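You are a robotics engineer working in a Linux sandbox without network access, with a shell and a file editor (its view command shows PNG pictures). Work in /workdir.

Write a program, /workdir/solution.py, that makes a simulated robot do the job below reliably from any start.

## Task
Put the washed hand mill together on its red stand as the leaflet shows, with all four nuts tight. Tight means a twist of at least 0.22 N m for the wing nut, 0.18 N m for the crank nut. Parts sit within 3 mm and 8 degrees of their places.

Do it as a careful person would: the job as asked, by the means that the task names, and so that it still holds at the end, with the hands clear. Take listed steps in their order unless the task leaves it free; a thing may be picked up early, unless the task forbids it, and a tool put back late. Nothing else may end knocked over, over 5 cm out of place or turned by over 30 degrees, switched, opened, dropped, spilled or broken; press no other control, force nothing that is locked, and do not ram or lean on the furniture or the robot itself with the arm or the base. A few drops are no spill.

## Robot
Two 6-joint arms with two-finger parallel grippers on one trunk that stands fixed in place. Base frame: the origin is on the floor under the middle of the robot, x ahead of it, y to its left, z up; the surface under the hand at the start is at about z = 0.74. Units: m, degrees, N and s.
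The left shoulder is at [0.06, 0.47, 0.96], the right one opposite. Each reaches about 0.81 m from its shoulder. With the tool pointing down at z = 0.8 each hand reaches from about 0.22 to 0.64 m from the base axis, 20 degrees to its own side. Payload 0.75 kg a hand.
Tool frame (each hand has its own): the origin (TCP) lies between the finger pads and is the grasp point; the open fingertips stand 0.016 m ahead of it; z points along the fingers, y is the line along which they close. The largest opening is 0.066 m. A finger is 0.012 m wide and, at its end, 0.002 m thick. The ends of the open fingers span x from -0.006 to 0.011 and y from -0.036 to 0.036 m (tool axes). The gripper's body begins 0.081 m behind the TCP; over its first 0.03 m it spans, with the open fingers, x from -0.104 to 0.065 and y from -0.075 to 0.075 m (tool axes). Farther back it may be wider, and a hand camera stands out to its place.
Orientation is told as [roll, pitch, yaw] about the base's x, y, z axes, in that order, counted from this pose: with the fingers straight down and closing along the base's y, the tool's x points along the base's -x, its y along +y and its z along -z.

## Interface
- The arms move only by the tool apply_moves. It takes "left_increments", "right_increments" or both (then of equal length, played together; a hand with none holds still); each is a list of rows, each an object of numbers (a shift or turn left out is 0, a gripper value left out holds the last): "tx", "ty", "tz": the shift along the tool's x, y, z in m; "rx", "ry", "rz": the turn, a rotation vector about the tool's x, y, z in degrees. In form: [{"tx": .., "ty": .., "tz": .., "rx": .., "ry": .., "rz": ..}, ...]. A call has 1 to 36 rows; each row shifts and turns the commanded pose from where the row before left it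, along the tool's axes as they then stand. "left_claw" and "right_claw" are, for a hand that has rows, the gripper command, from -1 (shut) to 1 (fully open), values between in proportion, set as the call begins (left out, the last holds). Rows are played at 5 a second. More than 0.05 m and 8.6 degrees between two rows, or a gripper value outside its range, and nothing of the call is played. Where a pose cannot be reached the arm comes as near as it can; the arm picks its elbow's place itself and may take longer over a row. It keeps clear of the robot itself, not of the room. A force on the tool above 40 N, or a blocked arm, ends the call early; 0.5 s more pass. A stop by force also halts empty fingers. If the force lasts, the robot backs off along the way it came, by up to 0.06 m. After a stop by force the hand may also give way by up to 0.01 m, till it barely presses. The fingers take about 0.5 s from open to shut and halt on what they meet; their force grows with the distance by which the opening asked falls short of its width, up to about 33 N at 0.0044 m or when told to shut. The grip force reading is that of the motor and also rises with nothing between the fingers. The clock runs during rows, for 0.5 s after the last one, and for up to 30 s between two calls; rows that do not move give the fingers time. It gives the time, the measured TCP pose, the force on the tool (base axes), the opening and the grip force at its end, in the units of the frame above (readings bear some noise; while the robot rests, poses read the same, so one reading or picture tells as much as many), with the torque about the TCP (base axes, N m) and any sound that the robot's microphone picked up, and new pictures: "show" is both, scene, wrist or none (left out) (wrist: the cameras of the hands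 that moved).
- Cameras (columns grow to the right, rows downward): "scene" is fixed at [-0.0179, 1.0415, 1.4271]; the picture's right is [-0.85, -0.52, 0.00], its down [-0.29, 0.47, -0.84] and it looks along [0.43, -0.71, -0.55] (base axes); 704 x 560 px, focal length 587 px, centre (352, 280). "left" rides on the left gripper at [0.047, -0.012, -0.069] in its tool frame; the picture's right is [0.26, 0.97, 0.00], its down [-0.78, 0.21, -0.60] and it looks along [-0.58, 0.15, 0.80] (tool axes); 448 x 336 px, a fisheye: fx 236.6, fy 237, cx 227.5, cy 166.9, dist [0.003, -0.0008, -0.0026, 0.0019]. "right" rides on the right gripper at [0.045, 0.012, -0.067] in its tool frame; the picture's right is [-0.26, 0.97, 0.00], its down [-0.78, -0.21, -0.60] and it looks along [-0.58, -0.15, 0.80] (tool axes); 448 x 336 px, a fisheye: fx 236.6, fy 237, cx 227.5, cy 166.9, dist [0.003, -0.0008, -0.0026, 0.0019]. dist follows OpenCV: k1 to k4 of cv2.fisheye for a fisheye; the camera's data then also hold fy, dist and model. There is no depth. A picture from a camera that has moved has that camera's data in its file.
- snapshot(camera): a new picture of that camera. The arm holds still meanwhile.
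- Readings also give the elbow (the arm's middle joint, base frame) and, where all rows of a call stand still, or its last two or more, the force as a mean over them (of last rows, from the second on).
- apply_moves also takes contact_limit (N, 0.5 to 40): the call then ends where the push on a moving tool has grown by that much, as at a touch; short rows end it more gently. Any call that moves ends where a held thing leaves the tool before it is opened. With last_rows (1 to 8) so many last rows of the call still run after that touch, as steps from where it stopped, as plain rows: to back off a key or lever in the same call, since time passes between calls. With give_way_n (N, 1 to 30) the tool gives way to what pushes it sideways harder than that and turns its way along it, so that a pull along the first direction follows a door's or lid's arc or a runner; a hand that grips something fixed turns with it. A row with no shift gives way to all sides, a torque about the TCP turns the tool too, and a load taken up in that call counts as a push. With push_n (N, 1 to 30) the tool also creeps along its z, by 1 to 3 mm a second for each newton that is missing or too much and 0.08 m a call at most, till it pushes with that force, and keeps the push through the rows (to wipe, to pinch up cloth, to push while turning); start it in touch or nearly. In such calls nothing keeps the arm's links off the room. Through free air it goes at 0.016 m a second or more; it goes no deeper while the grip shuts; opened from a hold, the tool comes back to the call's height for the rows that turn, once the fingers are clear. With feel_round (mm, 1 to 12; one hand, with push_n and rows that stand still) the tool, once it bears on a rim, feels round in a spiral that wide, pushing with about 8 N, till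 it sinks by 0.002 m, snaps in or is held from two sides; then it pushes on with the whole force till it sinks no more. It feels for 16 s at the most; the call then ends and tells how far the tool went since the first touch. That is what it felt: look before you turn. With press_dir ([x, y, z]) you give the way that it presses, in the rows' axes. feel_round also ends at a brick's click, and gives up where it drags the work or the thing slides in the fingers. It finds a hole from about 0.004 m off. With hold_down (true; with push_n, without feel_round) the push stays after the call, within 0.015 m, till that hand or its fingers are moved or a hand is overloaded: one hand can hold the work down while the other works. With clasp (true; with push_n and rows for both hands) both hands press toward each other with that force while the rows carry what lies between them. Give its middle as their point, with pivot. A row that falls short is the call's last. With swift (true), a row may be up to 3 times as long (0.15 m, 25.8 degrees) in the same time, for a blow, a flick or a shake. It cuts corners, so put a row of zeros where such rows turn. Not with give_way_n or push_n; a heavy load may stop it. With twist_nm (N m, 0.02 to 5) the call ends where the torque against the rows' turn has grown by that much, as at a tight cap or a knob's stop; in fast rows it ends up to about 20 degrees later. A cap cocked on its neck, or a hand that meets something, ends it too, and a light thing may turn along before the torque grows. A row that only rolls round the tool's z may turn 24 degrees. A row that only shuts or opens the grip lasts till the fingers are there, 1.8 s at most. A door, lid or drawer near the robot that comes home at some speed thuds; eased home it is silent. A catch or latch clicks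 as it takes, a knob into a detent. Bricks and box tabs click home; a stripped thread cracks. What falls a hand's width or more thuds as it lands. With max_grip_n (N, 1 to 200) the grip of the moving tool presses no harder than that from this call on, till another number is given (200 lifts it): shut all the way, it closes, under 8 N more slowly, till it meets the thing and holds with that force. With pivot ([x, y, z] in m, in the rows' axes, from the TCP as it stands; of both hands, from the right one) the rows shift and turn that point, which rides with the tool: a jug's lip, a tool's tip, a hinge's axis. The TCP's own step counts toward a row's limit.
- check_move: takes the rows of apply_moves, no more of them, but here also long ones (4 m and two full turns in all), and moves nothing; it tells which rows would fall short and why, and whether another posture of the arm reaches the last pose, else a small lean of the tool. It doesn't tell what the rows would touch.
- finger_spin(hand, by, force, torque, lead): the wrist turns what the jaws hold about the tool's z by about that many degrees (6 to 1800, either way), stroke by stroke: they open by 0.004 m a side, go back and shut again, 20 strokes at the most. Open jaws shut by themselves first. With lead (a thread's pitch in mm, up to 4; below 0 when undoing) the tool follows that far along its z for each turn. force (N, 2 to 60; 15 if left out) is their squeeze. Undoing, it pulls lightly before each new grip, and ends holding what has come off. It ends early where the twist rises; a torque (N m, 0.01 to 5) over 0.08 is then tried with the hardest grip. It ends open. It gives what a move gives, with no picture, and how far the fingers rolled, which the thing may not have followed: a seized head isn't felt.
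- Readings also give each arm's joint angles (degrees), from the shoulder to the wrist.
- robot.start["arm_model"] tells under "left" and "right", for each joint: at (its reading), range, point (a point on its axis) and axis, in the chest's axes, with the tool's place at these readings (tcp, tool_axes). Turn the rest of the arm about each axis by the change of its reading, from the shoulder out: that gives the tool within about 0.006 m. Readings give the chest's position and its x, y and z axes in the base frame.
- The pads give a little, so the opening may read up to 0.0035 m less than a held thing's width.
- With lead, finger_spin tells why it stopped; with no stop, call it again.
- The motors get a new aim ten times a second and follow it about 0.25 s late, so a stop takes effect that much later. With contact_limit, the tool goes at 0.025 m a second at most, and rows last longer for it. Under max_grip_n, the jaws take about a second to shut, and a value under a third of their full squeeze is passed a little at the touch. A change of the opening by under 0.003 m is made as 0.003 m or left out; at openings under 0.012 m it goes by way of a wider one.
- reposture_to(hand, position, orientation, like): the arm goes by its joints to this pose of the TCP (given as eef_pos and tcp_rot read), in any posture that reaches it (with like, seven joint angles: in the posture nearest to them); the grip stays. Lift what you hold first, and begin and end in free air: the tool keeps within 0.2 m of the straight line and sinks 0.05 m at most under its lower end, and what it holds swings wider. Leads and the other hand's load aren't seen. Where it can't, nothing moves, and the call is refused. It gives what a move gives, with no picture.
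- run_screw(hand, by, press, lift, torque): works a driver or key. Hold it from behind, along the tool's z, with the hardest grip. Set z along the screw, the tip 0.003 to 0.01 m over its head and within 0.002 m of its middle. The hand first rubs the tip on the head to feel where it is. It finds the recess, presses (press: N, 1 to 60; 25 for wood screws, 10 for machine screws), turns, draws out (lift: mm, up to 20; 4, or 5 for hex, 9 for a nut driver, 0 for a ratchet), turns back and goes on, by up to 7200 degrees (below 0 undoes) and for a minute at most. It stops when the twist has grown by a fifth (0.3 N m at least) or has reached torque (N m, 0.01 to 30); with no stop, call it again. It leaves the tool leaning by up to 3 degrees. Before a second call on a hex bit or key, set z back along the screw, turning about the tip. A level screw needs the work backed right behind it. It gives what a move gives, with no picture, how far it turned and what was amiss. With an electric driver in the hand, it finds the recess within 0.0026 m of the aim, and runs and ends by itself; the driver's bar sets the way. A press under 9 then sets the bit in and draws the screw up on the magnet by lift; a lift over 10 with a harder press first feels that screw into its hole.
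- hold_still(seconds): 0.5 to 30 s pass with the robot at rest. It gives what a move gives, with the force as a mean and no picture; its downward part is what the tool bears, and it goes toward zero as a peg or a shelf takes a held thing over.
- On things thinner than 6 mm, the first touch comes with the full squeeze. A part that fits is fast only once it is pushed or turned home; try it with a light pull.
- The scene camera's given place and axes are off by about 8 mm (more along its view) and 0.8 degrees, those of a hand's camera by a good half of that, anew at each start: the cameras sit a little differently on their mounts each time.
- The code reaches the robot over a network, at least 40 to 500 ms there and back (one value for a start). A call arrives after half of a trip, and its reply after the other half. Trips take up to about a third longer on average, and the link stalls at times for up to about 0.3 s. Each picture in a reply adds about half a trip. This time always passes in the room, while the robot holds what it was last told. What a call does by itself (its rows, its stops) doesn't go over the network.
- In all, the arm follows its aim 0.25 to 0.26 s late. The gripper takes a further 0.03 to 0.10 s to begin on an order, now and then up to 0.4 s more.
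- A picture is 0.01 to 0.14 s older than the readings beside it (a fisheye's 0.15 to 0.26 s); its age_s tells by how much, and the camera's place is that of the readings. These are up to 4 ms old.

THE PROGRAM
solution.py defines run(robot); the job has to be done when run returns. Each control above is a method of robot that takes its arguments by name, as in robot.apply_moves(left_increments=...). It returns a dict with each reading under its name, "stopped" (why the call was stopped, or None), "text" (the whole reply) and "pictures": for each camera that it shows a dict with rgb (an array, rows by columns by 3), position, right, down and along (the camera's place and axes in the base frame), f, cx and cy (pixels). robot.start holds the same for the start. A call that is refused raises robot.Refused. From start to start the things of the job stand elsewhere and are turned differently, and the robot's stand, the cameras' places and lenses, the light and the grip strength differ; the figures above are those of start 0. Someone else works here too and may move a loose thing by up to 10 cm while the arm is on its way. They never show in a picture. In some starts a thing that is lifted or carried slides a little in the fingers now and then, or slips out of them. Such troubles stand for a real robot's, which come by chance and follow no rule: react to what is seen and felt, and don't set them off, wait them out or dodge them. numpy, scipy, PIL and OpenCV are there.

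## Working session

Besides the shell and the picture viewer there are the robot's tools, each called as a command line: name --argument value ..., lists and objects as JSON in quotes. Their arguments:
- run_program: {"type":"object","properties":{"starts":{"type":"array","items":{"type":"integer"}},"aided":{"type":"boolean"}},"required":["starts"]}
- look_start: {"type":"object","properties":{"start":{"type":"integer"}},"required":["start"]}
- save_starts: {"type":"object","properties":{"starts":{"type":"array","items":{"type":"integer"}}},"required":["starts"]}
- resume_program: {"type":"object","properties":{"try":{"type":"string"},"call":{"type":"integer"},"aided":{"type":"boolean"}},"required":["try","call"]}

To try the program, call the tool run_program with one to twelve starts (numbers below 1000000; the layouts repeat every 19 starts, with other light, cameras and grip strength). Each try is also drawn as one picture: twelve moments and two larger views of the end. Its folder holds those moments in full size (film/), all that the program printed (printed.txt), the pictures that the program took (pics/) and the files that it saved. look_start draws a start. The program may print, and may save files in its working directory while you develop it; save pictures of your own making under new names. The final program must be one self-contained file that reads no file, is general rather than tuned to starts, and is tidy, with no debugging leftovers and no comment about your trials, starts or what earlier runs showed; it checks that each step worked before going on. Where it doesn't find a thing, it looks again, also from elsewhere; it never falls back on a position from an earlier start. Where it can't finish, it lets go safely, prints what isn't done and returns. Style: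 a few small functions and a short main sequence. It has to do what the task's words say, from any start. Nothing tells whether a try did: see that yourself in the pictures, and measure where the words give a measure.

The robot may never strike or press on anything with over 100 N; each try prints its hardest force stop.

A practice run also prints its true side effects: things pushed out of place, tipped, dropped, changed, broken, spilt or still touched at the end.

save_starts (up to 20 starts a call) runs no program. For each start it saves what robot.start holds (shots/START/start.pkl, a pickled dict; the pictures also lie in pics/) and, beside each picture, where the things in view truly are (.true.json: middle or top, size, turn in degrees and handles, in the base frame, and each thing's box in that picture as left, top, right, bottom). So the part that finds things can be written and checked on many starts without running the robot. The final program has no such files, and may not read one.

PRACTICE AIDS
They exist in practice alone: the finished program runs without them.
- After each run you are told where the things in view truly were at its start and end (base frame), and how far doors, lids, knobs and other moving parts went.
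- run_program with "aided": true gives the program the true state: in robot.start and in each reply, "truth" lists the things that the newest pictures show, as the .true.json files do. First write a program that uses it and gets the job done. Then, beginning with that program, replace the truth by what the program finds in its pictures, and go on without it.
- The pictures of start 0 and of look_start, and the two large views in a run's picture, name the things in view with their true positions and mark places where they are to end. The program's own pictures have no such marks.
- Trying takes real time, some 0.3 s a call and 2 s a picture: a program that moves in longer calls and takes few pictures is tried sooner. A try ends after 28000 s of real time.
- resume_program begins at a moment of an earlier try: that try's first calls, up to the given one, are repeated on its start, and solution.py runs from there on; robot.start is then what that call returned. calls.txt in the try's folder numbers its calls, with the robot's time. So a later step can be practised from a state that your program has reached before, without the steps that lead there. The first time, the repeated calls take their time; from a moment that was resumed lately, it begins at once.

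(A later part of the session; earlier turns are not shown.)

```bash
cd /workdir; cat src/c_view.py src/d_shape.py src/e_models.py
```

```text
# ---------------------------------------------------------------- pictures and calibration

class View:
    """The newest picture of an arm's fisheye camera."""

    def __init__(self, arm):
        picture = arm.reply['pictures'][arm.side]
        self.arm, self.gap, self.rgb = arm, arm.gap, np.ascontiguousarray(picture['rgb'][..., :3], np.uint8)
        self.focal = np.array([picture['f'], picture['fy']])
        self.centre = np.array([picture['cx'], picture['cy']])
        self.bend = np.r_[np.array(picture['dist'])[::-1], 1]
        self.q = arm.blend(arm.q, picture_pose(picture) @ inv(arm.mount))
        self.pose = arm.camera(self.q, arm.error)

    @property
    def eye(self):
        return self.pose[:3, 3]

    @property
    def fingers(self):
        return fingers(self.arm.tool(self.q), self.gap)

    @cached_property
    def gradients(self):
        smooth = cv2.GaussianBlur(self.rgb.astype(np.float32), (0, 0), 0.6)
        return [cv2.Scharr(smooth, -1, *axis).astype(np.int16) for axis in ((1, 0), (0, 1))]

    @cached_property
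    def colours(self):
        """The picture's colours against the table's, and a last channel that is 0 where the fingers are."""
        rows, columns = np.indices(self.rgb.shape[:2])
        clear = (np.hypot(columns - self.centre[0], rows - self.centre[1]) < 1.05 * self.focal[0]).astype(np.uint8)
        for finger in self.fingers:
            cv2.fillConvexPoly(clear, cv2.convexHull(self.project(finger.skin).astype(np.int32)), 0)
        colours = chroma(self.rgb) - self.arm.wood
        colours[(self.rgb[..., 0] > 240) & (colours[..., 1] > -0.17)] = 0
        return np.dstack([colours, cv2.erode(clear, np.ones((7, 7), np.uint8))])

    def shows(self, points, blockers=()):
        """Which points lie within the picture with nothing in front of them."""
        pixels = self.project(points)
        shown = np.all((pixels > 4) & (pixels < np.array(self.rgb.shape[1::-1]) - 5), axis=-1)
        shown &= norm(pixels - self.centre, axis=-1) < 1.05 * self.focal[0]
        for thing in blockers:
            shown[shown] = ~thing.hides(self.eye, points[shown])
        return shown

    def project(self, points):
        local = (points - self.eye) @ self.pose[:3, :3]
        aside = np.hypot(local[..., 0], local[..., 1]) + 1e-12
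        angle = np.minimum(np.arctan2(aside, local[..., 2]), 1.4)
        scale = angle * np.polyval(self.bend, angle * angle) / aside
        return self.centre + self.focal * local[..., :2] * scale[..., None]

    def sample(self, image, pixels, outside=0):
        """The image's values at these pixels."""
        spots = pixels.reshape(-1, pixels.shape[-2], 2).astype(np.float32)
        values = cv2.remap(image, spots, None, cv2.INTER_LINEAR, borderValue=[outside] * 4)
        return values.reshape(pixels.shape[:-1] + image.shape[2:])


def chroma(rgb):
    """Logarithms of red over green, of green over blue and of the brightness."""
    level = np.log(cv2.GaussianBlur(rgb.astype(np.float32), (0, 0), 0.8) + 6)
    return np.dstack([level[..., 0] - level[..., 1], level[..., 1] - level[..., 2], level.mean(2)])


def wood_colour(views):
    colours = np.vstack([chroma(view.rgb)[:170:4, ::4].reshape(-1, 3) for view in views])
    red = np.concatenate([view.rgb[:170:4, ::4, 0].ravel() for view in views])
    wooden = (colours[:, 2] > 4.3) & (colours[:, 1] > 0.2) & (colours[:, 1] < 0.6)
    unclipped = wooden & (red <= max(np.percentile(red[wooden], 25), 230))
    return np.array([*np.median(colours[unclipped, :2], axis=0), np.median(colours[wooden, 2])])


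def grain_map(view):
    """The table's grain as seen from above in 1 mm cells: the map, where it is valid, and its first cell."""
    colour = chroma(view.rgb) - view.arm.wood
    bare = (abs(colour[..., 0]) < 0.12) & (abs(colour[..., 1]) < 0.2) & (colour[..., 2] > -0.9)
    bare = cv2.erode(bare.astype(np.uint8), np.ones((5, 5), np.uint8)).astype(np.float32)
    first = np.round(view.eye[:2] / MM).astype(int) - 300
    points = np.dstack([*((np.mgrid[:600, :600] + first[:, None, None]) * MM), np.full((600, 600), TABLE)])
    pixels = view.project(points)
    valid = view.sample(bare, pixels) > 0.99
    valid &= norm(points - view.eye, axis=2) ** 2 / (view.eye[2] - TABLE) < 2.8 * MM * view.focal[0]
    weight = valid.astype(np.float32)
    grey = view.sample(np.log(view.rgb[..., 1:].mean(2, dtype=np.float32) + 8), pixels) * weight
    fine, broad = [cv2.GaussianBlur(grey, (0, 0), s) / (cv2.GaussianBlur(weight, (0, 0), s) + 1e-4) for s in (1, 6)]
    return ((fine - broad) * weight).astype(np.float16), cv2.blur(weight, (41, 41)) > 0.88, first


def match_grain(one, other, radius, half=20):
    """Patches of grain found in both maps: their two places and how sharply they are fixed."""
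    cells = np.argwhere(one[1][::24, ::24]) * 24
    theirs = cells + one[2] - other[2]
    inside = (np.minimum(cells - half, theirs - half - radius).min(1) >= 0)
    inside &= np.maximum(cells + half, theirs + half + radius).max(1) < 600
    for (i, j), (k, m) in zip(cells[inside], theirs[inside]):
        if not other[1][k, m]:
            continue
        patch = one[0][i - half:i + half + 1, j - half:j + half + 1]
        area = other[0][k - half - radius:k + half + radius + 1, m - half - radius:m + half + radius + 1]
        score = cv2.matchTemplate(area.astype(np.float32), patch.astype(np.float32), cv2.TM_CCOEFF_NORMED)
        y, x = np.unravel_index(score.argmax(), score.shape)
        if score[y, x] < 0.7 or min(y, x) < 1 or max(y, x) >= 2 * radius:
            continue
        s = score[y - 1:y + 2, x - 1:x + 2]
        skew = (s[0, 2] + s[2, 0] - s[0, 0] - s[2, 2]) / 4
        curve = np.array([[2 * s[1, 1] - s[0, 1] - s[2, 1], skew], [skew, 2 * s[1, 1] - s[1, 0] - s[1, 2]]])
        sharp, axes = np.linalg.eigh(curve)
        if sharp[0] > 1e-4:
            fine = np.clip(np.linalg.solve(curve, [s[2, 1] - s[0, 1], s[1, 2] - s[1, 0]]) / 2, -1, 1)
            there = other[2] + (k + y - radius, m + x - radius) + fine
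            yield (one[2] + (i, j)) * MM, there * MM, (axes * np.sqrt(sharp / 0.1)).T


def grain_ties(views, radius):
    """For pairs of overlapping views: the rays of the second to shared patches, and matrices that turn the
    first one's lines of sight to these patches into misses, in units of their accuracy."""
    maps = [grain_map(view) for view in views]
    areas = [set(map(tuple, (np.argwhere(m[1][::20, ::20]) * 20 + m[2]) // 20)) for m in maps]
    ties = []
    for i, view in enumerate(views):
        partners = sorted(set(range(len(views))) - {i}, key=lambda j: -len(areas[i] & areas[j]))
        for j in partners[:4] + [j for j in partners[4:] if views[j].arm is not view.arm][:2]:
            found = list(match_grain(maps[i], maps[j], radius))
            if found:
                mine, theirs, sharp = map(np.array, zip(*found))
                mine, theirs = [np.c_[p, np.full(len(p), TABLE)] - v.eye for p, v in ((mine, view), (theirs, views[j]))]
                flatten = np.dstack([np.tile(np.eye(2), (len(mine), 1, 1)), -mine[:, :2] / mine[:, 2:]])
                gauge = sharp @ flatten @ view.pose[:3, :3] * norm(mine, axis=1)[:, None, None] / (0.3 * MM)
                ties.append((np.full(len(mine), i), np.full(len(mine), j), theirs @ views[j].pose[:3, :3], gauge))
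    if not ties:
        raise Trouble("the table's grain cannot be made out")
    return [np.concatenate(column) for column in zip(*ties)]


def calibrate(arms, views, radii=(45, 30, 10, 5)):
    """Finds the arms' errors that make the table's grain agree between all views."""
    def misses(errors):
        errors = dict(zip(arms, errors.reshape(len(arms), -1)))
        poses = np.array([view.arm.camera(view.q, errors[view.arm]) for view in views])
        a, b = poses[first], poses[second]
        sight = np.einsum('nij,nj->ni', b[:, :3, :3], rays)
        points = b[:, :3, 3] + sight * (TABLE - b[:, 2:3, 3]) / sight[:, 2:]
        return np.einsum('nij,nj->ni', gauge, unit(np.einsum('nji,nj->ni', a[:, :3, :3], points - a[:, :3, 3])))

    for arm in arms:
        arm.wood = wood_colour([view for view in views if view.arm is arm])
    errors = np.concatenate([arm.error for arm in arms])
    prior = np.tile(ERROR_SPREAD, len(arms)) ** -2
    for radius in radii:
        first, second, rays, gauge = grain_ties(views, radius)
        miss = misses(errors)
        slope = np.array([(misses(errors + step) - miss).ravel() for step in 1e-6 * np.eye(len(errors))]) / 1e-6
        for scale in np.geomspace(2 * radius, 1.2, 20):
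            size = (miss ** 2).sum(1) / scale ** 2
            weighted = slope * np.repeat(1 / (1 + size) / (1 + size / 9), 2) / max(1, scale / 3) ** 2
            errors = errors - np.linalg.solve(weighted @ slope.T + np.diag(prior), weighted @ miss.ravel() + prior * errors)
            miss = misses(errors)
        for arm, error in zip(arms, errors.reshape(len(arms), -1)):
            arm.error = error
        for view in views:
            view.pose = view.arm.camera(view.q, view.arm.error)
    return np.median(norm(miss, axis=1))


# ---------------------------------------------------------------- shapes

def lathe(*profile, at=(0, 0), count=36):
    """A solid of rings (radius, z). A third number makes a ring a hexagon, with that radius to its flats."""
    angle = np.arange(count) * 2 * np.pi / count
    radii = [r / np.cos(angle % (60 * DEG) - 30 * DEG) if hexagon else r for r, _, *hexagon in profile]
    return np.array([np.c_[at[0] + r * np.cos(angle), at[1] + r * np.sin(angle), np.full(count, ring[1])]
                     for r, ring in zip(radii, profile)])


def loft(sections):
    """A solid through convex sections, closed at both ends."""
    sections = np.array(sections, float)
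    ends = np.broadcast_to(sections.mean(1, keepdims=True), sections.shape)
    return np.concatenate([ends[:1], sections, ends[-1:]])


def slab(outline, half):
    return loft([[(x, y, z) for x, z in outline] for y in (-half, half)])


def box(x0, x1, half, z0, z1):
    return slab([(x0, z0), (x1, z0), (x1, z1), (x0, z1)], half)


def around(solid, *degrees):
    return [carry(turn(angle * DEG), solid) for angle in degrees]


def fractions(count):
    return (np.arange(count) + 0.5) / count


class Shape:
    """Solids as triangles, as samples of their edges and as points all over their skin."""

    def __init__(self, *solids, step=2 * MM):
        quads, edges = [], []
        for a in solids:
            b = np.roll(a, -1, 1)
            c, d = np.roll(b, -1, 0), np.roll(a, -1, 0)
            normal = np.cross(c - a, d - b)
            outward = np.sign((normal * a).sum())
            normal = unit(normal) * outward
            quads.append(np.stack([a, b, c, d][::int(outward)], 2).reshape(-1, 4, 3) * MM)
            edges += [np.stack([a * MM, end * MM, normal, np.roll(normal, 1, axis)], 2).reshape(-1, 4, 3)
                      for axis, end in enumerate((b, d))]
        quads, edges = np.concatenate(quads), np.concatenate(edges)
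        self.triangles = np.concatenate([quads[:, :3], quads[:, [0, 2, 3]]])
        self.skin = np.vstack([self.sprinkle(*quad, 0.8 * step) for quad in quads])
        self.centre = np.average(self.triangles.sum(1) / 4, 0, np.linalg.det(self.triangles))
        self.radius = norm(self.skin - self.centre, axis=1).max()
        start, end, left, right = edges.transpose(1, 0, 2)
        length, bend = norm(end - start, axis=1), (left * right).sum(1)
        real = (bend < 0.9999) & (length > 0.2 * MM) & (norm(left, axis=1) * norm(right, axis=1) > 0.5)
        counts = np.maximum(np.round(length / step), 1).astype(int) * real
        which = np.repeat(np.arange(len(edges)), counts)
        self.points = start[which] + np.concatenate([fractions(n) for n in counts if n])[:, None] * (end - start)[which]
        self.tangents, self.sides, self.sharp = unit(end - start)[which], edges[which, 2:], bend[which] < 0.8
        self.weights = np.minimum(length[which] / counts[which] / step, 1)

    @staticmethod
    def sprinkle(a, b, c, d, step):
        u = fractions(int(np.ceil(max(norm(b - a), norm(c - d)) / step)))[:, None, None]
        v = fractions(int(np.ceil(max(norm(d - a), norm(c - b)) / step)))[:, None]
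        return ((a + u * (b - a)) * (1 - v) + (d + u * (c - d)) * v).reshape(-1, 3)

    def hides(self, eye, points):
        """Which of the points it hides from an eye; all in its own frame."""
        sight, hidden = points - eye, np.zeros(len(points), bool)
        along = np.clip(sight @ (self.centre - eye) / (sight * sight).sum(1), 0, 1)
        near = np.flatnonzero(norm(eye + along[:, None] * sight - self.centre, axis=1) < self.radius)
        if len(near):
            corners = self.triangles - eye
            duals = np.cross(np.roll(corners, -1, 1), np.roll(corners, -2, 1))
            volume = (duals[:, 0] * corners[:, 0]).sum(1)
            duals = (duals[volume < -1e-13] / volume[volume < -1e-13, None, None]).transpose(1, 0, 2)
            for some in np.array_split(near, len(near) // 200 + 1):
                shares = duals.astype(np.float32) @ sight[some].T.astype(np.float32)
                behind = shares.sum(0) > 1 + 0.5 * MM / norm(sight[some], axis=1)
                hidden[some] = ((shares.min(0) > 0.001) & behind).any(0)
        return hidden

    def outline(self, eye):
        """The edge samples on its silhouette and on creases that face the eye."""
        facing = ((eye - self.points)[:, None] * self.sides).sum(2) > 0
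        return np.flatnonzero((facing[:, 0] != facing[:, 1]) | (self.sharp & facing[:, 0]))


class Thing:
    """A model at a pose."""

    def __init__(self, name, pose):
        self.name, self.shape, self.pose = name, SHAPES[name], pose

    @property
    def centre(self):
        return carry(self.pose, self.shape.centre)

    @property
    def skin(self):
        return carry(self.pose, self.shape.skin)

    def hides(self, eye, points):
        back = inv(self.pose)
        return self.shape.hides(carry(back, eye), carry(back, points))


# ---------------------------------------------------------------- the mill and the gripper

POST = 82
WING = [(7.4, 1.7), (17.8, 9), (19.3, 19.5), (17.2, 22), (11.1, 22), (6.7, 10.5)]
CHUTE = slab([(-100, 28), (-52, 47), (-52, 61), (-100, 42.5)], 1)
FINGER = loft([[(x0, y0, z), (x1, y0, z), (x1, y1, z), (x0, y1, z)] for x0, x1, y0, y1, z in [
    (-3, 8, 0, 2, 16), (-24, 28, 2, 22, -42), (-24, 28, 2.5, 26, -52), (-16, 20, 3, 28, -57), (-16, 20, 3, 30, -75)]])
SHAPES = {
    'finger': Shape(FINGER, step=4 * MM),
    'thumb': Shape(FINGER * (1, -1, 1), step=4 * MM),
    'stand': Shape(lathe((13, 0), (102, 0), (102, 8), (64, 8), (64, 44), (51.5, 44), (51.5, 50), (13, 50), count=72),
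                   *around(lathe((0, 8), (11.5, 8), (11.5, 60), (4, 60), (4, 114), (0, 114), at=(POST, 0), count=18),
                           0, 120, 240),
                   *around(lathe((0, 8), (6.2, 8), (6.2, 13), (0, 13), at=(86, 0), count=12), 60, 150, 210, 300),
                   slab([(-100, 28), (-52, 47), (-52, 49), (-100, 30)], 16.5), CHUTE + (0, 17.5, 0), CHUTE - (0, 17.5, 0)),
    'block': Shape(box(-23, 77, 22, 0, 30), lathe((13, 29), (13.1, 29), (13.1, 30.1), (13, 30.1), at=(52, 0)),
                   box(-44.3, -23, 11, 0, 3), box(77, 98.3, 11, 0, 3)),
    'bush': Shape(lathe((7.45, 0), (11.7, 0), (11.7, 18), (17, 18), (17, 28), (7.45, 28))),
    'shaft': Shape(lathe((0, 0), (6.4, 0), (6.4, 26), (14, 26), (14, 29), (7.5, 29, 6), (7.5, 139, 6), (4.7, 139, 6),
                         (4.7, 151, 6), (4, 151), (4, 163), (0, 163))),
    'sweeper': Shape(lathe((8.7, 11, 6), (16, 11), (16, 23), (8.7, 23, 6)),
                     *around(box(20, 49, 2, 0, 16), 30, 150, 270), *around(box(15, 21, 2, 12, 15.9), 30, 150, 270)),
    'round plate': Shape(lathe((8.9, 0, 6), (48, 0), (48, 7.3), (15.6, 7.3), (15.6, 18), (8.9, 18, 6), count=48)),
    'auger': Shape(lathe((8.5, 0, 6), (15, 0), (15, 40), (8.5, 40, 6))),
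    'guard': Shape(loft(around(np.array([(54, 0, 0), (58, 0, 0), (58, 0, 40), (54, 0, 40)]), *np.linspace(-157, 157, 48)))),
    'spacer': Shape(lathe((5.1, 0), (9, 0), (9, 26), (5.1, 26))),
    'eared plate': Shape(lathe((24, 0), (50, 0), (50, 7), (29, 7), (29, 19), (24, 19), count=48),
                         *around(lathe((5.3, 0), (12, 0), (12, 7), (5.3, 7), at=(POST, 0), count=24), 0, 120, 240),
                         *around(box(48, 73, 7.7, 0, 7), 0, 120, 240)),
    'buffer': Shape(lathe((4.95, 0), (11, 0), (11, 9), (4.95, 9))),
    'wing nut': Shape(lathe((4.2, 0), (8.4, 0), (8.4, 11.5), (4.2, 11.5), count=24),
                      *around(slab(WING, 1.5), 0, 180), step=1.5 * MM),
    'hopper': Shape(lathe((30, 0), (33, 0), (33, 12), (56, 70), (53, 70), (30, 12), count=48)),
    'crank': Shape(lathe((5.8, 0, 6), (13, 0), (13, 13.5), (5.8, 13.5, 6)), box(11, 96, 6.7, 0, 5.5),
                   lathe((0, 5.5), (6, 5.5), (12.7, 37), (8, 58), (0, 60), at=(89.5, 0), count=24)),
    'crank nut': Shape(lathe((4.1, 0), (10.6, 0), (10.6, 6.4), (15.7, 6.4), (15.7, 18), (4.1, 18))),
}
RED, BRASS, IRON, STEEL = (0.7, 0.0, -0.8), (0.14, 0.65, -0.6), (-0.14, -0.3, -0.5), (-0.14, -0.28, -0.1)
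COLOURS = {'stand': RED, 'block': STEEL, 'shaft': (-0.03, -0.05, -0.6), 'hopper': RED, 'eared plate': IRON,
           'round plate': IRON, 'guard': BRASS, 'crank': RED, 'sweeper': (-0.5, 0.1, -0.6), 'crank nut': (-0.6, -0.8, -0.3),
           'auger': STEEL, 'bush': BRASS, 'spacer': BRASS, 'buffer': (-0.06, -0.17, -1.1), 'wing nut': STEEL}
PERIODS = {'stand': 360, 'block': 360, 'shaft': 60, 'eared plate': 120, 'round plate': 60, 'guard': 360,
           'crank': 360, 'sweeper': 120, 'auger': 60, 'wing nut': 180}


def fingers(tool, gap):
    return [Thing('finger', tool @ shift(y=gap / 2)), Thing('thumb', tool @ shift(y=-gap / 2))]
```

```bash
cd /workdir; cat src/f_fit.py src/g_find.py
```

```text
# ---------------------------------------------------------------- fitting models to pictures

def spread(x, y, z, rx, ry, rz):
    """How far a pose may be off, given in millimetres and degrees."""
    return np.array([x * MM, y * MM, z * MM, rx * DEG, ry * DEG, rz * DEG])


def visible_edges(things, view, others):
    """Points on the things' edges that a view shows, their directions and their weights."""
    samples = []
    for thing in things:
        some = thing.shape.outline(carry(inv(thing.pose), view.eye))
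        samples.append(np.c_[carry(thing.pose, thing.shape.points[some]),
                             thing.shape.tangents[some] @ thing.pose[:3, :3].T, thing.shape.weights[some]])
    samples = np.vstack(samples)
    samples = samples[view.shows(samples[:, :3], [*view.fingers, *things, *others])]
    return samples[:, :3], samples[:, 3:6], samples[:, 6]


def edge_peaks(view, pixels, normals, reach):
    """Along each normal: the distances at which the picture has an edge across it, and how clear each is."""
    steps = np.arange(-reach, reach + 0.1, 0.5)
    gx, gy = [view.sample(g, pixels[:, None] + steps[:, None] * normals[:, None]) / 32 for g in view.gradients]
    nx, ny = normals.T[..., None, None]
    strength = np.maximum(norm(gx * nx + gy * ny, axis=2) - 0.7 * norm(gx * ny - gy * nx, axis=2), 0)
    a, b, c = strength[:, :-2], strength[:, 1:-1], strength[:, 2:]
    peak = (b > a) & (b >= c)
    offsets = steps[1:-1] + peak * 0.25 * (a - c) / np.minimum(a - 2 * b + c, -1e-6)
    return offsets, peak * b * b / (b * b + 36) * np.sqrt(np.minimum(b, 40) / 20)


def edge_rows(view, points, tangents, frame, reach):
    """How the edges move across themselves in the picture as `frame` moves, and the peaks near them."""
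    pixels = view.project(points)
    normals = unit(view.project(points + 0.1 * MM * tangents) - pixels)[:, ::-1] * (1, -1)
    push = ((view.project(points + 1e-5 * frame[:3, :3].T[:, None]) - pixels) * normals).sum(2).T / 1e-5
    return np.c_[push, np.cross(carry(inv(frame), points), push)], *edge_peaks(view, pixels, normals, reach)


def fit(things, views, frame, leeway, others=(), reach=6):
    """The motion of things as one, with `leeway` in the axes of `frame`, that lays their edges on those in the
    pictures, and the share of their edges that the pictures then bear out."""
    seen = [(view, *visible_edges(things, view, others)) for view in views]
    seen = [entry for entry in seen if len(entry[1]) > 5]
    if not seen:
        return np.eye(4), 0.0
    weights, state = np.concatenate([entry[3] for entry in seen]), np.zeros(6)
    for blurs in np.geomspace(reach / 2, 0.6, 12).reshape(3, 4):
        move = frame @ motion(state) @ inv(frame)
        rows = [edge_rows(view, carry(move, points), tangents @ move[:3, :3].T, move @ frame, round(2 * blurs[0]) + 1)
                for view, points, tangents, _ in seen]
        slope, offsets, clear = map(np.concatenate, zip(*rows))
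        step = np.zeros(6)
        for blur in np.repeat(blurs, 2):
            pull = clear * np.exp(-0.5 * ((offsets - (slope @ step)[:, None]) / blur) ** 2)
            total = pull.sum(1)
            trust = weights * total / (total + 0.15)
            aim = (pull * offsets).sum(1) / (total + 1e-9)
            step = np.linalg.solve(slope.T * trust @ slope + np.diag(leeway ** -2),
                                   slope.T @ (trust * aim) - state / leeway ** 2)
        state = between(np.eye(4), motion(state) @ motion(step))
    return frame @ motion(state) @ inv(frame), trust.sum() / weights.sum()


def adjust(thing, views, leeway, others=(), reach=6):
    """Fits one thing, with `leeway` about its middle and in the base's axes."""
    move, support = fit([thing], views, shift(*thing.centre), leeway, others, reach)
    thing.pose = move @ thing.pose
    return support


# ---------------------------------------------------------------- finding things

SURE, LIKELY = 0.58, 0.4
REVERSIBLE = ('spacer', 'buffer', 'auger', 'guard')
PLAINNESS = {'block': 0.01, 'shaft': 0.01, 'stand': 0.1}
CELL, CORNER, CELLS = 2 * MM, np.array([0.1, -0.85]), (420, 950)
X, Y = np.indices(CELLS) * CELL + CORNER[:, None, None]


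def cells(points):
    """The map cells that points lie over."""
    return tuple(np.clip(((points[..., i] - CORNER[i]) / CELL + 0.5).astype(int), 0, CELLS[i] - 1) for i in (0, 1))


def disc(radius):
    return cv2.getStructuringElement(cv2.MORPH_ELLIPSE, (2 * radius + 1,) * 2)


def height_map(things):
    heights = np.zeros(CELLS, np.float32)
    for thing in things:
        skin = thing.skin
        np.maximum.at(heights, cells(skin), (skin[:, 2] - TABLE).astype(np.float32))
    return heights


def hull(mask):
    points = cv2.convexHull(np.argwhere(mask)[:, ::-1].astype(np.int32))
    return cv2.fillConvexPoly(np.zeros(CELLS, np.uint8), points, 1) > 0


def clearance(free):
    """Each cell's distance from the nearest one that is not free."""
    return cv2.distanceTransform(free.astype(np.uint8), cv2.DIST_L2, 5) * CELL


def mosaic(views, level):
    """The mean colour that the views see at each cell, at a height over the table."""
    total = np.zeros(CELLS + (4,), np.float32)
    for view in views:
        window = tuple(slice(max(c - 170, 0), min(c + 170, n)) for c, n in zip(cells(view.eye), CELLS))
        points = np.dstack([X[window], Y[window], np.full(X[window].shape, TABLE + level)])
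        colour = view.sample(view.colours, view.project(points))
        weight = (colour[..., 3] > 0.99) * (view.eye[2] - TABLE) ** 3 / norm(points - view.eye, axis=2) ** 5
        total[window] += colour * weight[..., None]
    return np.where(total[..., 3:] > 0.01, total[..., :3] / (total[..., 3:] + 1e-9), np.float32(9))


def likeness(colours, name):
    """From 0 for the table's colour or any other to 1 for that of the named thing."""
    scale = np.array([0.06, 0.08, 0.45], np.float32)
    colours, own = colours / scale, np.array(COLOURS[name], np.float32) / scale
    share = np.clip(colours @ own / (own @ own), 0, 1.5)
    stray = norm(colours - share[..., None] * own, axis=-1) / (1 + 0.1 * norm(own))
    return np.minimum(share, 1) * np.exp(-0.5 * stray ** 2)


def resting_poses(shape):
    """The ways in which a shape can lie on the table, rolled about its x axis; upright comes first."""
    poses = turn(np.arange(0, 360, 2) * DEG, 0) @ shift(*-shape.centre)
    depth = -(poses[:, 2, :3] @ shape.skin[::3].T).min(1) - poses[:, 2, 3]
    stable = [k for k in range(91) if depth[k] <= np.roll(depth, 8 - k)[:17].min()]
    return [shift(z=TABLE + depth[k]) @ poses[k] for k in [0, *(k for k in stable if k > 10)]]


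def stencil(shape, pose):
    """Weights for the cells round a thing, positive on its lower faces and negative beside it, and their height."""
    reach = int(shape.radius / CELL) + 6
    top, skin = np.zeros((2 * reach + 1,) * 2, np.float32), carry(pose, shape.skin)
    np.maximum.at(top, tuple(np.round(skin[:, :2].T / CELL).astype(int) + reach), skin[:, 2] - TABLE + 1e-5)
    level = 0.75 * np.percentile(top[top > 0], 10)
    own, body = (top > 0) & (top < level + 24 * MM), (top > 0).astype(np.uint8)
    beside = cv2.dilate(body, disc(4)) > cv2.dilate(body, disc(1))
    return (own / own.sum() - 1.1 * beside / beside.sum()).astype(np.float32), level


def nearest_views(views, point, count=6):
    views = [view for view in views if view.shows(point[None], view.fingers)[0]]
    return sorted(views, key=lambda view: norm(view.eye - point))[:count]


def leaflet_heights(views, things):
    """The heights of the leaflet, which leans back from its foot behind the stand."""
    colours, x, y = mosaic(views, 0), X - things[0].pose[0, 3], Y - things[0].pose[1, 3]
    paper = (colours[..., 1] < -0.14) & (colours[..., 2] > -0.5) & (x > 0.12) & (abs(y) < 0.5) & (height_map(things) == 0)
    paper = cv2.morphologyEx(paper.astype(np.uint8), cv2.MORPH_OPEN, disc(2))
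    outlines, foot = cv2.findContours(paper, cv2.RETR_EXTERNAL, cv2.CHAIN_APPROX_SIMPLE)[0], np.zeros(CELLS, np.uint8)
    outlines = [outline for outline in outlines if cv2.arcLength(outline, True) * CELL > 0.3]
    if outlines:
        cv2.fillConvexPoly(foot, cv2.convexHull(np.vstack(outlines)), 1)
    behind = np.maximum.accumulate(cv2.dilate(foot, np.ones((5, 31), np.uint8)), 0)
    return np.minimum(np.cumsum(behind, 0) * CELL * 1.8, 0.28).astype(np.float32)


def colour_share(thing, views, others):
    """How much of what the views show of a thing has its colour."""
    skin, shares = thing.skin[::len(thing.shape.skin) // 300], []
    for view in views:
        shown = skin[view.shows(skin, [*view.fingers, thing, *others])]
        if len(shown):
            shares += list(likeness(view.sample(view.colours, view.project(shown))[:, :3], thing.name))
    return np.mean(shares) if shares else 0.0


def weigh(thing, views, others, heights):
    """Fits a thing that may be some millimetres off, and tells how well the pictures then bear it out.
    It may tilt only where it lies on its side or over something else."""
    adjust(thing, views, spread(4, 4, 2, 0.1, 0.1, 10), others)
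    loose = lean(thing.pose) % np.pi > 10 * DEG or heights[cells(thing.skin)].any()
    tilt = min(1.2 * MM / thing.shape.radius ** 2, 4) if loose else 0.02
    support = adjust(thing, views, spread(2, 2, 2, tilt, tilt, 5), others, 3)
    return support * min(colour_share(thing, views, others) / PLAINNESS.get(thing.name, 0.25), 1)


def best_turn(thing, views, others, degrees):
    """Turns a thing about its own axis to whichever of these angles the pictures bear out best."""
    trials = []
    for angle in degrees:
        turned = Thing(thing.name, thing.pose @ turn(angle * DEG))
        move, support = fit([turned], views, turned.pose, spread(1, 1, 0.3, 0.1, 0.1, 6), others, 4)
        trials.append((support, move @ turned.pose))
    thing.pose = max(trials, key=lambda trial: trial[0])[1]


class Search:
    """Looks for things in a set of views: first by their colour as seen from above, then by their edges."""

    def __init__(self, views, area):
        self.views, self.area, self.mosaics = views, area, {}

    def hints(self, name, rest, free):
        """Likely poses of a thing that lies in this way, with their scores."""
        shape = SHAPES[name]
        level = round(stencil(shape, rest)[1] / (7 * MM))
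        if level not in self.mosaics:
            self.mosaics[level] = mosaic(self.views, level * 7 * MM)
        like = likeness(self.mosaics[level], name) * free
        period = PERIODS.get(name, 1) if abs(rest[2, 2]) > 0.99 else 360
        best, yaws = np.zeros(CELLS, np.float32), np.zeros(CELLS)
        for yaw in np.arange(0, period * DEG, min(15 * DEG, 8 * MM / shape.radius)):
            score = cv2.filter2D(like, -1, stencil(shape, turn(yaw) @ rest)[0], borderType=cv2.BORDER_CONSTANT)
            yaws[score > best] = yaw
            best = np.maximum(best, score)
        peaks = map(tuple, np.argwhere((best == cv2.dilate(best, disc(5))) & (best > 0.06)))
        return [(best[c], shift(*(CORNER + np.array(c) * CELL)) @ turn(yaws[c]) @ rest) for c in peaks]

    def trials(self, name, pose, others, heights):
        """The thing fitted from a hint: as it is, turned where its colour hides its turn, and perched on something."""
        thing = Thing(name, pose)
        views = nearest_views(self.views, thing.centre)
        others = [other for other in others if norm(other.centre - thing.centre) < 0.25]
        if name == 'stand':
            weigh(thing, views, others, heights)
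            best_turn(thing, views[:3], others, range(0, 120, 10))
            best_turn(thing, views, others, (0, 120, 240))
        if name == 'auger':
            adjust(thing, views, spread(4, 4, 2, 0.1, 0.1, 10), others)
            best_turn(thing, views, others, (0, 20, 40))
        second = pose @ shift(x=54 * MM) @ turn(np.pi) if name == 'block' else shift(z=8 * MM) @ pose
        for thing in (thing, Thing(name, second)):
            merit = weigh(thing, views, others, heights)
            yield merit * np.mean(thing.skin[:, 2] - TABLE > heights[cells(thing.skin)] - 3 * MM) ** 2, thing

    def find(self, name, count, others, fallen=False):
        """Up to `count` things of one name that are not among the others."""
        alike = [other for other in others if likeness(np.array(COLOURS[other.name]), name) > 0.4]
        heights = height_map(others)
        free = self.area & (heights < 12 * MM) & (cv2.dilate(height_map(alike), disc(2)) == 0)
        rests = resting_poses(SHAPES[name])
        rests = rests[:len(rests) - (name in REVERSIBLE)] if fallen else rests[name == 'wing nut':][:1]
        hints = sorted((hint for rest in rests for hint in self.hints(name, rest, free)), key=lambda hint: -hint[0])
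        found = []
        for _, pose in hints[:(count + 10) * len(rests)]:
            for merit, thing in self.trials(name, pose, others, heights):
                found.append((merit, thing))
                if merit > SURE:
                    break
            found.sort(key=lambda entry: -entry[0])
            found = [entry for k, entry in enumerate(found)
                     if all(norm(entry[1].centre - better.centre) > 14 * MM for _, better in found[:k])]
            if sum(merit > SURE for merit, _ in found) >= count and not fallen:
                break
        self.last = found
        return [thing for merit, thing in found[:count] if merit > LIKELY]
```

```bash
cd /workdir; cat src/h_plan.py src/i_bench.py
```

```text
# ---------------------------------------------------------------- planning

TRUNK_TOP = 0.97
BODY = Shape(box(-20, 20, 75, -100, -81), box(20, 65, 24, -100, -66), box(-104, -20, 24, -145, -95),
             box(-35, 35, 40, -200, -100), step=11 * MM).skin
FINGER_TIP = SHAPES['finger'].skin[SHAPES['finger'].skin[:, 2] > -8 * MM]
FINGER_ROOT = SHAPES['finger'].skin[SHAPES['finger'].skin[:, 2] <= -8 * MM][::5]
FOREARM_SIDES = np.array([(0.036 * np.cos(a), 0.036 * np.sin(a), -z) for a in np.arange(10) * 36 * DEG
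                          for z in np.arange(-0.02, 0.3, 0.02)])


def both(points, gap):
    """Points of one finger, on both fingers at this opening."""
    points = points + (0, gap / 2, 0)
    return np.vstack([points, points * (1, -1, 1)])


def spots(poses, points):
    return points.astype(np.float32) @ poses[:, :3, :3].astype(np.float32).swapaxes(1, 2) + poses[:, None, :3, 3].astype(np.float32)


class Terrain:
    """The heights of what stands on the table, widened by several margins."""
    MARGINS = {0: 0.0, 1: 1.5 * MM, 2: 3.5 * MM, 4: 6.5 * MM, 7: 12 * MM, 11: 20 * MM}

    def __init__(self, things, leaflet):
        heights = np.maximum(height_map(things), leaflet)
        heights[(X < 0.155) & (abs(Y) < 0.2)] = TRUNK_TOP - TABLE
        heights = np.where(heights > 0, heights + TABLE, 0).astype(np.float32)
        self.layers = [(cv2.dilate(heights, disc(radius)), margin) for radius, margin in self.MARGINS.items()]

    def room(self, points):
        """For each set of points, its distance from the things, up to 25 mm."""
        over, room = cells(points), np.full(len(points), 25 * MM)
        for layer, margin in self.layers:
            room = np.minimum(room, np.maximum((points[..., 2] - layer[over]).min(1), margin))
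        return room

    def arm_room(self, arm, q, points):
        """The same for the forearm and for points that ride with the tool, with the table counted in."""
        tools = arm.tool(q)
        forearms = tools @ shift(z=-HAND) @ turn(-q[:, 5]) @ turn(-q[:, 4], 1)
        points = np.hstack([spots(tools, points), spots(forearms, FOREARM_SIDES)])
        return np.minimum(self.room(points), points[..., 2].min(1) - TABLE)


def strain(q):
    """How awkward postures are: near a joint's limit, or stretched; infinite where they cannot be taken."""
    margin = np.minimum(q - LIMITS[0], LIMITS[1] - q) / DEG
    cost = (np.clip(1 - margin / (10, 10, 22, 25, 15, 25), 0, 1) ** 2).sum(-1) * 2 + (q[..., 5] / np.pi) ** 2 * 0.2
    return np.where(margin.min(-1) > 1, cost, np.inf)


def slant(tools):
    """The angle between the fingers and straight down."""
    return np.arccos(np.clip(-tools[..., 2, 2], -1, 1))


def hand_points(*gaps):
    return np.vstack([BODY[::2], *(both(np.vstack([FINGER_ROOT[::3], FINGER_TIP[::10]]), gap) for gap in gaps)])


def route(arm, goal, terrain, points):
    """Postures that lead to the goal, rising as far as needed for points that ride with the tool to clear everything."""
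    def risk(a, b):
        ends = spots(arm.tool(np.linspace(a, b, 5)), points[::20])
        count = int(norm(np.diff(ends, axis=0), axis=2).max() * 4 / (12 * MM)) + 2
        room = terrain.arm_room(arm, np.linspace(a, b, count), points)
        return (np.clip(1 - room / (20 * MM), 0, 1) ** 2).sum() + 100 * (room < 3 * MM).sum()

    def ways_up(q):
        tool = arm.tool(q)
        back = -unit((tool[:3, 3] - arm.shoulder[:3, 3]) * (1, 1, 0))
        for rise in np.arange(0, 0.34, 0.04):
            ways = arm.joints(np.array([shift(*(rise * UP + b * back)) @ tool for b in np.arange(0, rise + 0.01, 0.02)]))
            if reachable(ways).any() and tool[2, 3] + rise < 1.15:
                way = ways[reachable(ways).argmax()]
                yield (rise + risk(q, way), way) if rise else (0.0, q)

    best, pairs = (np.inf, []), itertools.product([*ways_up(arm.q)] or [(0.0, arm.q)], [*ways_up(goal)] or [(0.0, goal)])
    for cost, a, b in sorted(((up + down, a, b) for (up, a), (down, b) in pairs), key=lambda pair: pair[0]):
        if cost < best[0]:
            best = min(best, (cost + risk(a, b), [a, b, goal]), key=lambda way: way[0])
    if best[0] > 100:
        raise Blocked('there is no free way for the arm')
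    return [q for q, last in zip(best[1], [arm.q, *best[1]]) if abs(q - last).max() > 1e-6]


class Grip:
    """A way to pinch a part, in its own frame: where, how wide it is there, how far the fingertips reach past that
    point, from which sides, and how far the gripped wall slopes."""

    def __init__(self, z, width, past=5, sides=range(0, 360, 15), radius=0, slope=0, middle=2.5):
        self.width, self.sides = width * MM, np.radians(sides)
        self.point, self.pinch = shift(0, radius * MM, z * MM) @ turn(-slope * DEG, 0), shift(middle * MM, 0, TIP - past * MM)
        self.release = np.clip(self.width + 6 * MM, 14 * MM, OPENING)
        self.rolls = (0, np.pi) if radius else (0,)

    def tools(self, tilts):
        """The tool's poses in the part's frame. A tilted fingertip is drawn back so that its corner stays clear."""
        return np.array([turn(side) @ self.point @ turn(np.pi + tilt, 1) @ turn(roll) @ inv(self.pinch)
                         @ shift(z=-min(2.5 * MM * abs(np.sin(2 * tilt)), 1.5 * MM))
                         for side in self.sides for tilt in tilts for roll in self.rolls])


GRIPS = {
    'bush': Grip(24.5, 34), 'shaft': Grip(122, 16, 8, range(0, 360, 60)), 'sweeper': Grip(18, 32, 5, range(30, 390, 60)),
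    'round plate': Grip(13.5, 31.2), 'auger': Grip(31, 34, 8), 'spacer': Grip(18, 18, 8), 'eared plate': Grip(13.5, 58),
    'guard': Grip(34, 4, 6, range(135, 410, 15), 56), 'hopper': Grip(62, 3, 7, radius=51.3, slope=21.6),
    'buffer': Grip(5.5, 22, 4), 'wing nut': Grip(6.5, 16.8, 4.5, (0, 180), middle=0.7), 'crank nut': Grip(12.5, 31.4, middle=0.7),
    'crank': Grip(7.5, 26, 5, (-30, -15, 0, 15, 30, 150, 165, 180, 195, 210)),
}
WING_TIPS = Grip(18, 38.6, 5, (90, 270))


def posture_costs(arm, tools, gap, terrain, tip_terrain):
    """How good these poses are to open or close the fingers in; infinite where the hand would strike something."""
    q = arm.joints(tools)
    tips = spots(tools, both(FINGER_TIP, gap))
    tip_room = np.where(tips[..., 2].min(1) > TABLE - 0.5 * MM, tip_terrain.room(tips), 0)
    room = terrain.arm_room(arm, q, np.vstack([BODY, both(FINGER_ROOT, gap)]))
    cost = np.clip(1 - tip_room / (6 * MM), 0, 1) ** 2 + 1.5 * np.clip(1 - room / (12 * MM), 0, 1) ** 2
    return np.where((tip_room > 0.5 * MM) & (room > 2.5 * MM), cost, np.inf)


def reach_costs(arm, tools, rise):
    """How awkward it is to come straight down to these poses from so far above."""
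    cost = np.maximum(strain(arm.joints(tools)), 0.5 * strain(arm.joints(shift(z=rise) @ tools)))
    return np.where(slant(tools) < 52 * DEG, cost + (slant(tools) / (35 * DEG)) ** 2, np.inf)


def ease(arm, points):
    """How awkward it is for an arm to pinch something at these points."""
    tools = np.array([turn(arm.bearing(points.T)) @ turn(np.pi - tilt, 1) for tilt in np.arange(0, 41, 10) * DEG])
    tools[..., :3, 3] = points
    return reach_costs(arm, tools, 30 * MM).min(0)


def plan_transfer(arm, thing, grip, goals, goal_costs, rise, things, leaflet):
    """The cheapest way for one arm to take a thing to one of the goals: its cost, the tool's pose in the thing's
    frame, the opening to take it with, and the goal."""
    others = Terrain([other for other in things if other is not thing], leaflet)
    everything = Terrain(things, leaflet)
    holds = grip.tools(np.arange(-176, 177, 8) * DEG if lean(thing.pose) > 30 * DEG else np.arange(-40, 41, 8) * DEG)
    holds = holds[abs((thing.pose @ holds)[:, 2, 1]) < np.sin(30 * DEG)]
    costs = reach_costs(arm, thing.pose @ holds, LIFTS.get(thing.name, 30 * MM))
    holds, costs = holds[np.isfinite(costs)], costs[np.isfinite(costs)]
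    if not len(holds):
        return np.inf, None, None, None
    gaps = np.minimum(grip.width + np.array([18, 12, 7]) * MM, OPENING)
    crowding = np.array([posture_costs(arm, thing.pose @ holds, gap, everything, others) + 0.3 * k for k, gap in enumerate(gaps)])
    costs = costs + crowding.min(0) + 3 * ((thing.pose @ holds)[:, 2, 1] ** 2 if grip is not GRIPS['hopper'] else 0)
    some = np.argsort(costs)[:min(np.isfinite(costs).sum(), 200000 // len(goals))]
    bounds = (costs[some, None] + goal_costs + reach_costs(arm, goals @ holds[some, None], rise)).ravel()
    best, order = (np.inf, None, None, None), np.argsort(bounds)[:np.isfinite(bounds).sum()]
    for batch in np.array_split(order, len(order) // 150 + 1)[:60]:
        if not len(batch) or bounds[batch[0]] > best[0]:
            break
        hold, goal = some[batch // len(goals)], batch % len(goals)
        total = bounds[batch] + posture_costs(arm, goals[goal] @ holds[hold], grip.release, others, others)
        k = total.argmin()
        if total[k] < best[0]:
            best = total[k], holds[hold[k]], gaps[crowding[:, hold[k]].argmin()], goals[goal[k]]
    return best


LIFTS = {'shaft': 45 * MM}


# ---------------------------------------------------------------- looking, taking and putting down

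def posture(arm, bearing, reach, height, out=0, side=0, roll=0):
    """Joint angles for a hand held over the table; degrees count toward the arm's own side."""
    return unchain(turn(bearing * DEG * arm.outward) @ shift(reach, 0, height - arm.shoulder[2, 3])
                   @ turn(side * DEG * arm.outward, 0) @ turn(np.pi - out * DEG, 1) @ turn(roll * DEG * arm.outward))


def parking(arm):
    return posture(arm, 30, 0.3, 1.05)


class Bench:
    """The two arms and all that is known about the table. `mill` lists the stand and what is already on it."""

    def __init__(self, robot):
        self.arms = [Arm(robot, 'right'), Arm(robot, 'left')]
        self.things, self.mill, self.views = [], [], []
        self.leaflet = np.zeros(CELLS, np.float32)

    def others(self, *things):
        return [other for other in self.things if other not in things]

    def near(self, thing):
        return [other for other in self.others(thing)
                if norm(other.centre - thing.centre) < other.shape.radius + thing.shape.radius + 0.1]

    def move(self, arm, q, **options):
        """Takes an arm, and what it holds, over everything to a posture."""
        if arm.load:
            skin = arm.load.shape.skin
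            points = np.vstack([hand_points(arm.gap), carry(inv(arm.hold), skin[::len(skin) // 700])])
        else:
            points = hand_points(arm.gap, OPENING)
        path = route(arm, q, Terrain(self.others(arm.load), self.leaflet), points)
        arm.follow(path, 25 * MM if arm.load else 40 * MM, **{'rest': 2, **options})

    def travel(self, arm, pose, **options):
        """The same to a pose of the tool, once the other arm is out of the way."""
        for other in self.arms:
            if other is not arm and abs(other.q - parking(other)).max() > 6 * DEG:
                self.move(other, parking(other))
        self.move(arm, arm.joints(pose), **options)

    def peek(self, point, radius, count, arm=None):
        """Takes pictures of a place from several sides."""
        arm = arm or min(self.arms, key=lambda arm: norm(arm.shoulder[:3, 3] - point))
        poses = np.array([shift(*point) @ turn(side) @ turn(np.pi - tilt, 1) @ turn(roll - side) @ shift(-8 * MM, 0, -away)
                          for away in 50 * MM + np.array([1.2, 2, 3]) * max(radius, 20 * MM)
                          for side in arm.bearing(point) + np.arange(-90, 181, 45) * DEG
                          for tilt in np.array([4, 18, 32, 46]) * DEG for roll in np.arange(0, 360, 45) * DEG])
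        costs = strain(arm.joints(poses)) + slant(poses) ** 2 + 8 * norm(poses[:, :3, 3] - point, axis=1)
        poses, costs = poses[np.isfinite(costs)], costs[np.isfinite(costs)]
        hand = hand_points(0, OPENING / 2, OPENING)[::2]
        costs[Terrain(self.things, self.leaflet).arm_room(arm, arm.joints(poses), hand) < 15 * MM] = np.inf
        sights, views = unit((poses @ arm.mount)[:, :3, 3] - point), []
        for _ in range(count + 3):
            if len(views) == count or not np.isfinite(costs).any():
                break
            k = np.argmin(costs + 0.15 * abs(arm.joints(poses) - arm.q).max(1))
            with suppress(Blocked):
                self.travel(arm, poses[k], claw=1, rest=3, show='wrist')
                views.append(View(arm))
            costs = costs + 4 * np.clip(1 - norm(sights - sights[k], axis=1) / 0.7, 0, 1)
        return views

    def survey(self):
        """Takes pictures of the whole table."""
        views = []
        for arm, bearings in zip(self.arms, ((8, -10, -27, -44, -61), (35, 12, -11, -34, -57))):
            for stop in ([(a, 0.33, 0.97, -12, 0, 0) for a in bearings] + [(a, 0.53, 0.98, 12, 0, 155) for a in bearings[::-1]]
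                         + [(a - 12, 0.42, 0.98, 8, 15, 80) for a in bearings[:3]]
                         + [(bearings[3], 0.5, 0.98, 20, 10, 60), (bearings[4] + 8, 0.5, 0.98, 20, -10, -60)]
                         + [(a + 8, 0.38, 1.02, 0, -18, -90) for a in bearings[3:0:-1]]):
                with suppress(Blocked):
                    self.travel(arm, arm.tool(posture(arm, *stop)), claw=1, rest=3, show='wrist')
                    views.append(View(arm))
        return views

    def find_again(self, thing):
        """Looks for a loose thing round its last place, then all over the table."""
        spot = np.r_[thing.centre[:2], TABLE]
        for look, reach in ((lambda: self.peek(spot, 0.08, 4), 0.15), (self.survey, 2)):
            area = (X > 0.22) & (X < 0.8) & (clearance(self.leaflet == 0) > 16 * MM) & (np.hypot(X - spot[0], Y - spot[1]) < reach)
            for found in Search(look(), area).find(thing.name, 1, self.others(thing), fallen=True):
                thing.pose = found.pose
                return
        raise Trouble(f'the {thing.name} is nowhere to be seen')

    def measure(self, thing, arm=None, count=2):
        """Fixes the pose of a loose thing from close by."""
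        views, others = self.peek(thing.centre, thing.shape.radius, count, arm), self.near(thing)
        if thing.name in ('sweeper', 'round plate', 'auger', 'shaft') and lean(thing.pose) < 10 * DEG:
            adjust(thing, views, spread(2, 2, 1, 0.1, 0.1, 5), others)
            if thing.name != 'sweeper':
                best_turn(thing, views, others, range(0, 60, 12))
        if weigh(thing, views, others, height_map(others)) < LIKELY:
            raise Lost(thing)

    def see_load(self, arm, grip, leeway):
        """Looks how a thing lies in the fingers."""
        view, thing = arm.look(), arm.load
        tool = arm.tool(view.q)
        thing.pose = tool @ inv(arm.hold)
        leeway = leeway * (0.3 if thing.name == 'wing nut' and grip is not WING_TIPS else 1)
        move, support = fit([thing], [view], tool @ grip.pinch, leeway, self.near(thing))
        thing.pose = move @ thing.pose
        arm.hold = inv(thing.pose) @ tool
        return view, support

    def take(self, arm, thing, grip, hold, gap):
        """Pinches a thing with the tool at `hold` in its frame, and lifts it."""
        pose = thing.pose @ hold
        rise = max(thing.skin[:, 2].max() - carry(pose, TIP * UP)[2], 0) if thing.name != 'crank' else 12 * MM
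        self.travel(arm, shift(z=rise + 12 * MM) @ pose, claw=1)
        view = arm.look()
        move, support = fit([thing], [view], shift(*thing.centre), spread(1, 1, 0.1, 0.1, 0.1, 1), self.near(thing))
        if support < 0.3:
            raise Lost(thing)
        thing.pose = move @ thing.pose
        pose = thing.pose @ hold
        arm.glide(shift(z=rise + 5 * MM) @ pose, claw=claw(gap), rest=2)
        arm.settle(shift(z=rise + 5 * MM) @ pose, 1.5 * MM, 3 * MM)
        arm.glide(shift(z=1.5 * MM) @ pose)
        arm.settle(pose, 1.4 * MM, 1.1 * MM)
        arm.call([], 3, claw=-1, max_grip_n=SQUEEZE.get(thing.name, 200))
        if not -5 * MM < arm.gap - grip.width < 3 * MM or arm.gap < 0.5 * MM:
            arm.open(gap)
            arm.glide(shift(z=rise + 12 * MM) @ arm.tool())
            raise Lost(thing)
        middle = carry(inv(arm.tool()) @ pose, grip.pinch[:3, 3])[1] * arm.tool()[:3, 1] * (1, 1, 0)
        arm.load, arm.hold = thing, inv(shift(*-middle) @ thing.pose) @ arm.tool()
        self.see_load(arm, grip, spread(1, 0.5, 0.3, 1, 0.5, 3))
        arm.glide(shift(z=LIFTS.get(thing.name, 30 * MM)) @ arm.tool())
        self.see_load(arm, grip, spread(0.5, 0.3, 0.3, 1, 2, 1))

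    def let_go(self, arm, grip, rise):
        arm.open(grip.release)
        arm.load = None
        arm.glide(shift(z=rise) @ arm.tool(), 10 * MM)


SQUEEZE = {'buffer': 8}
```

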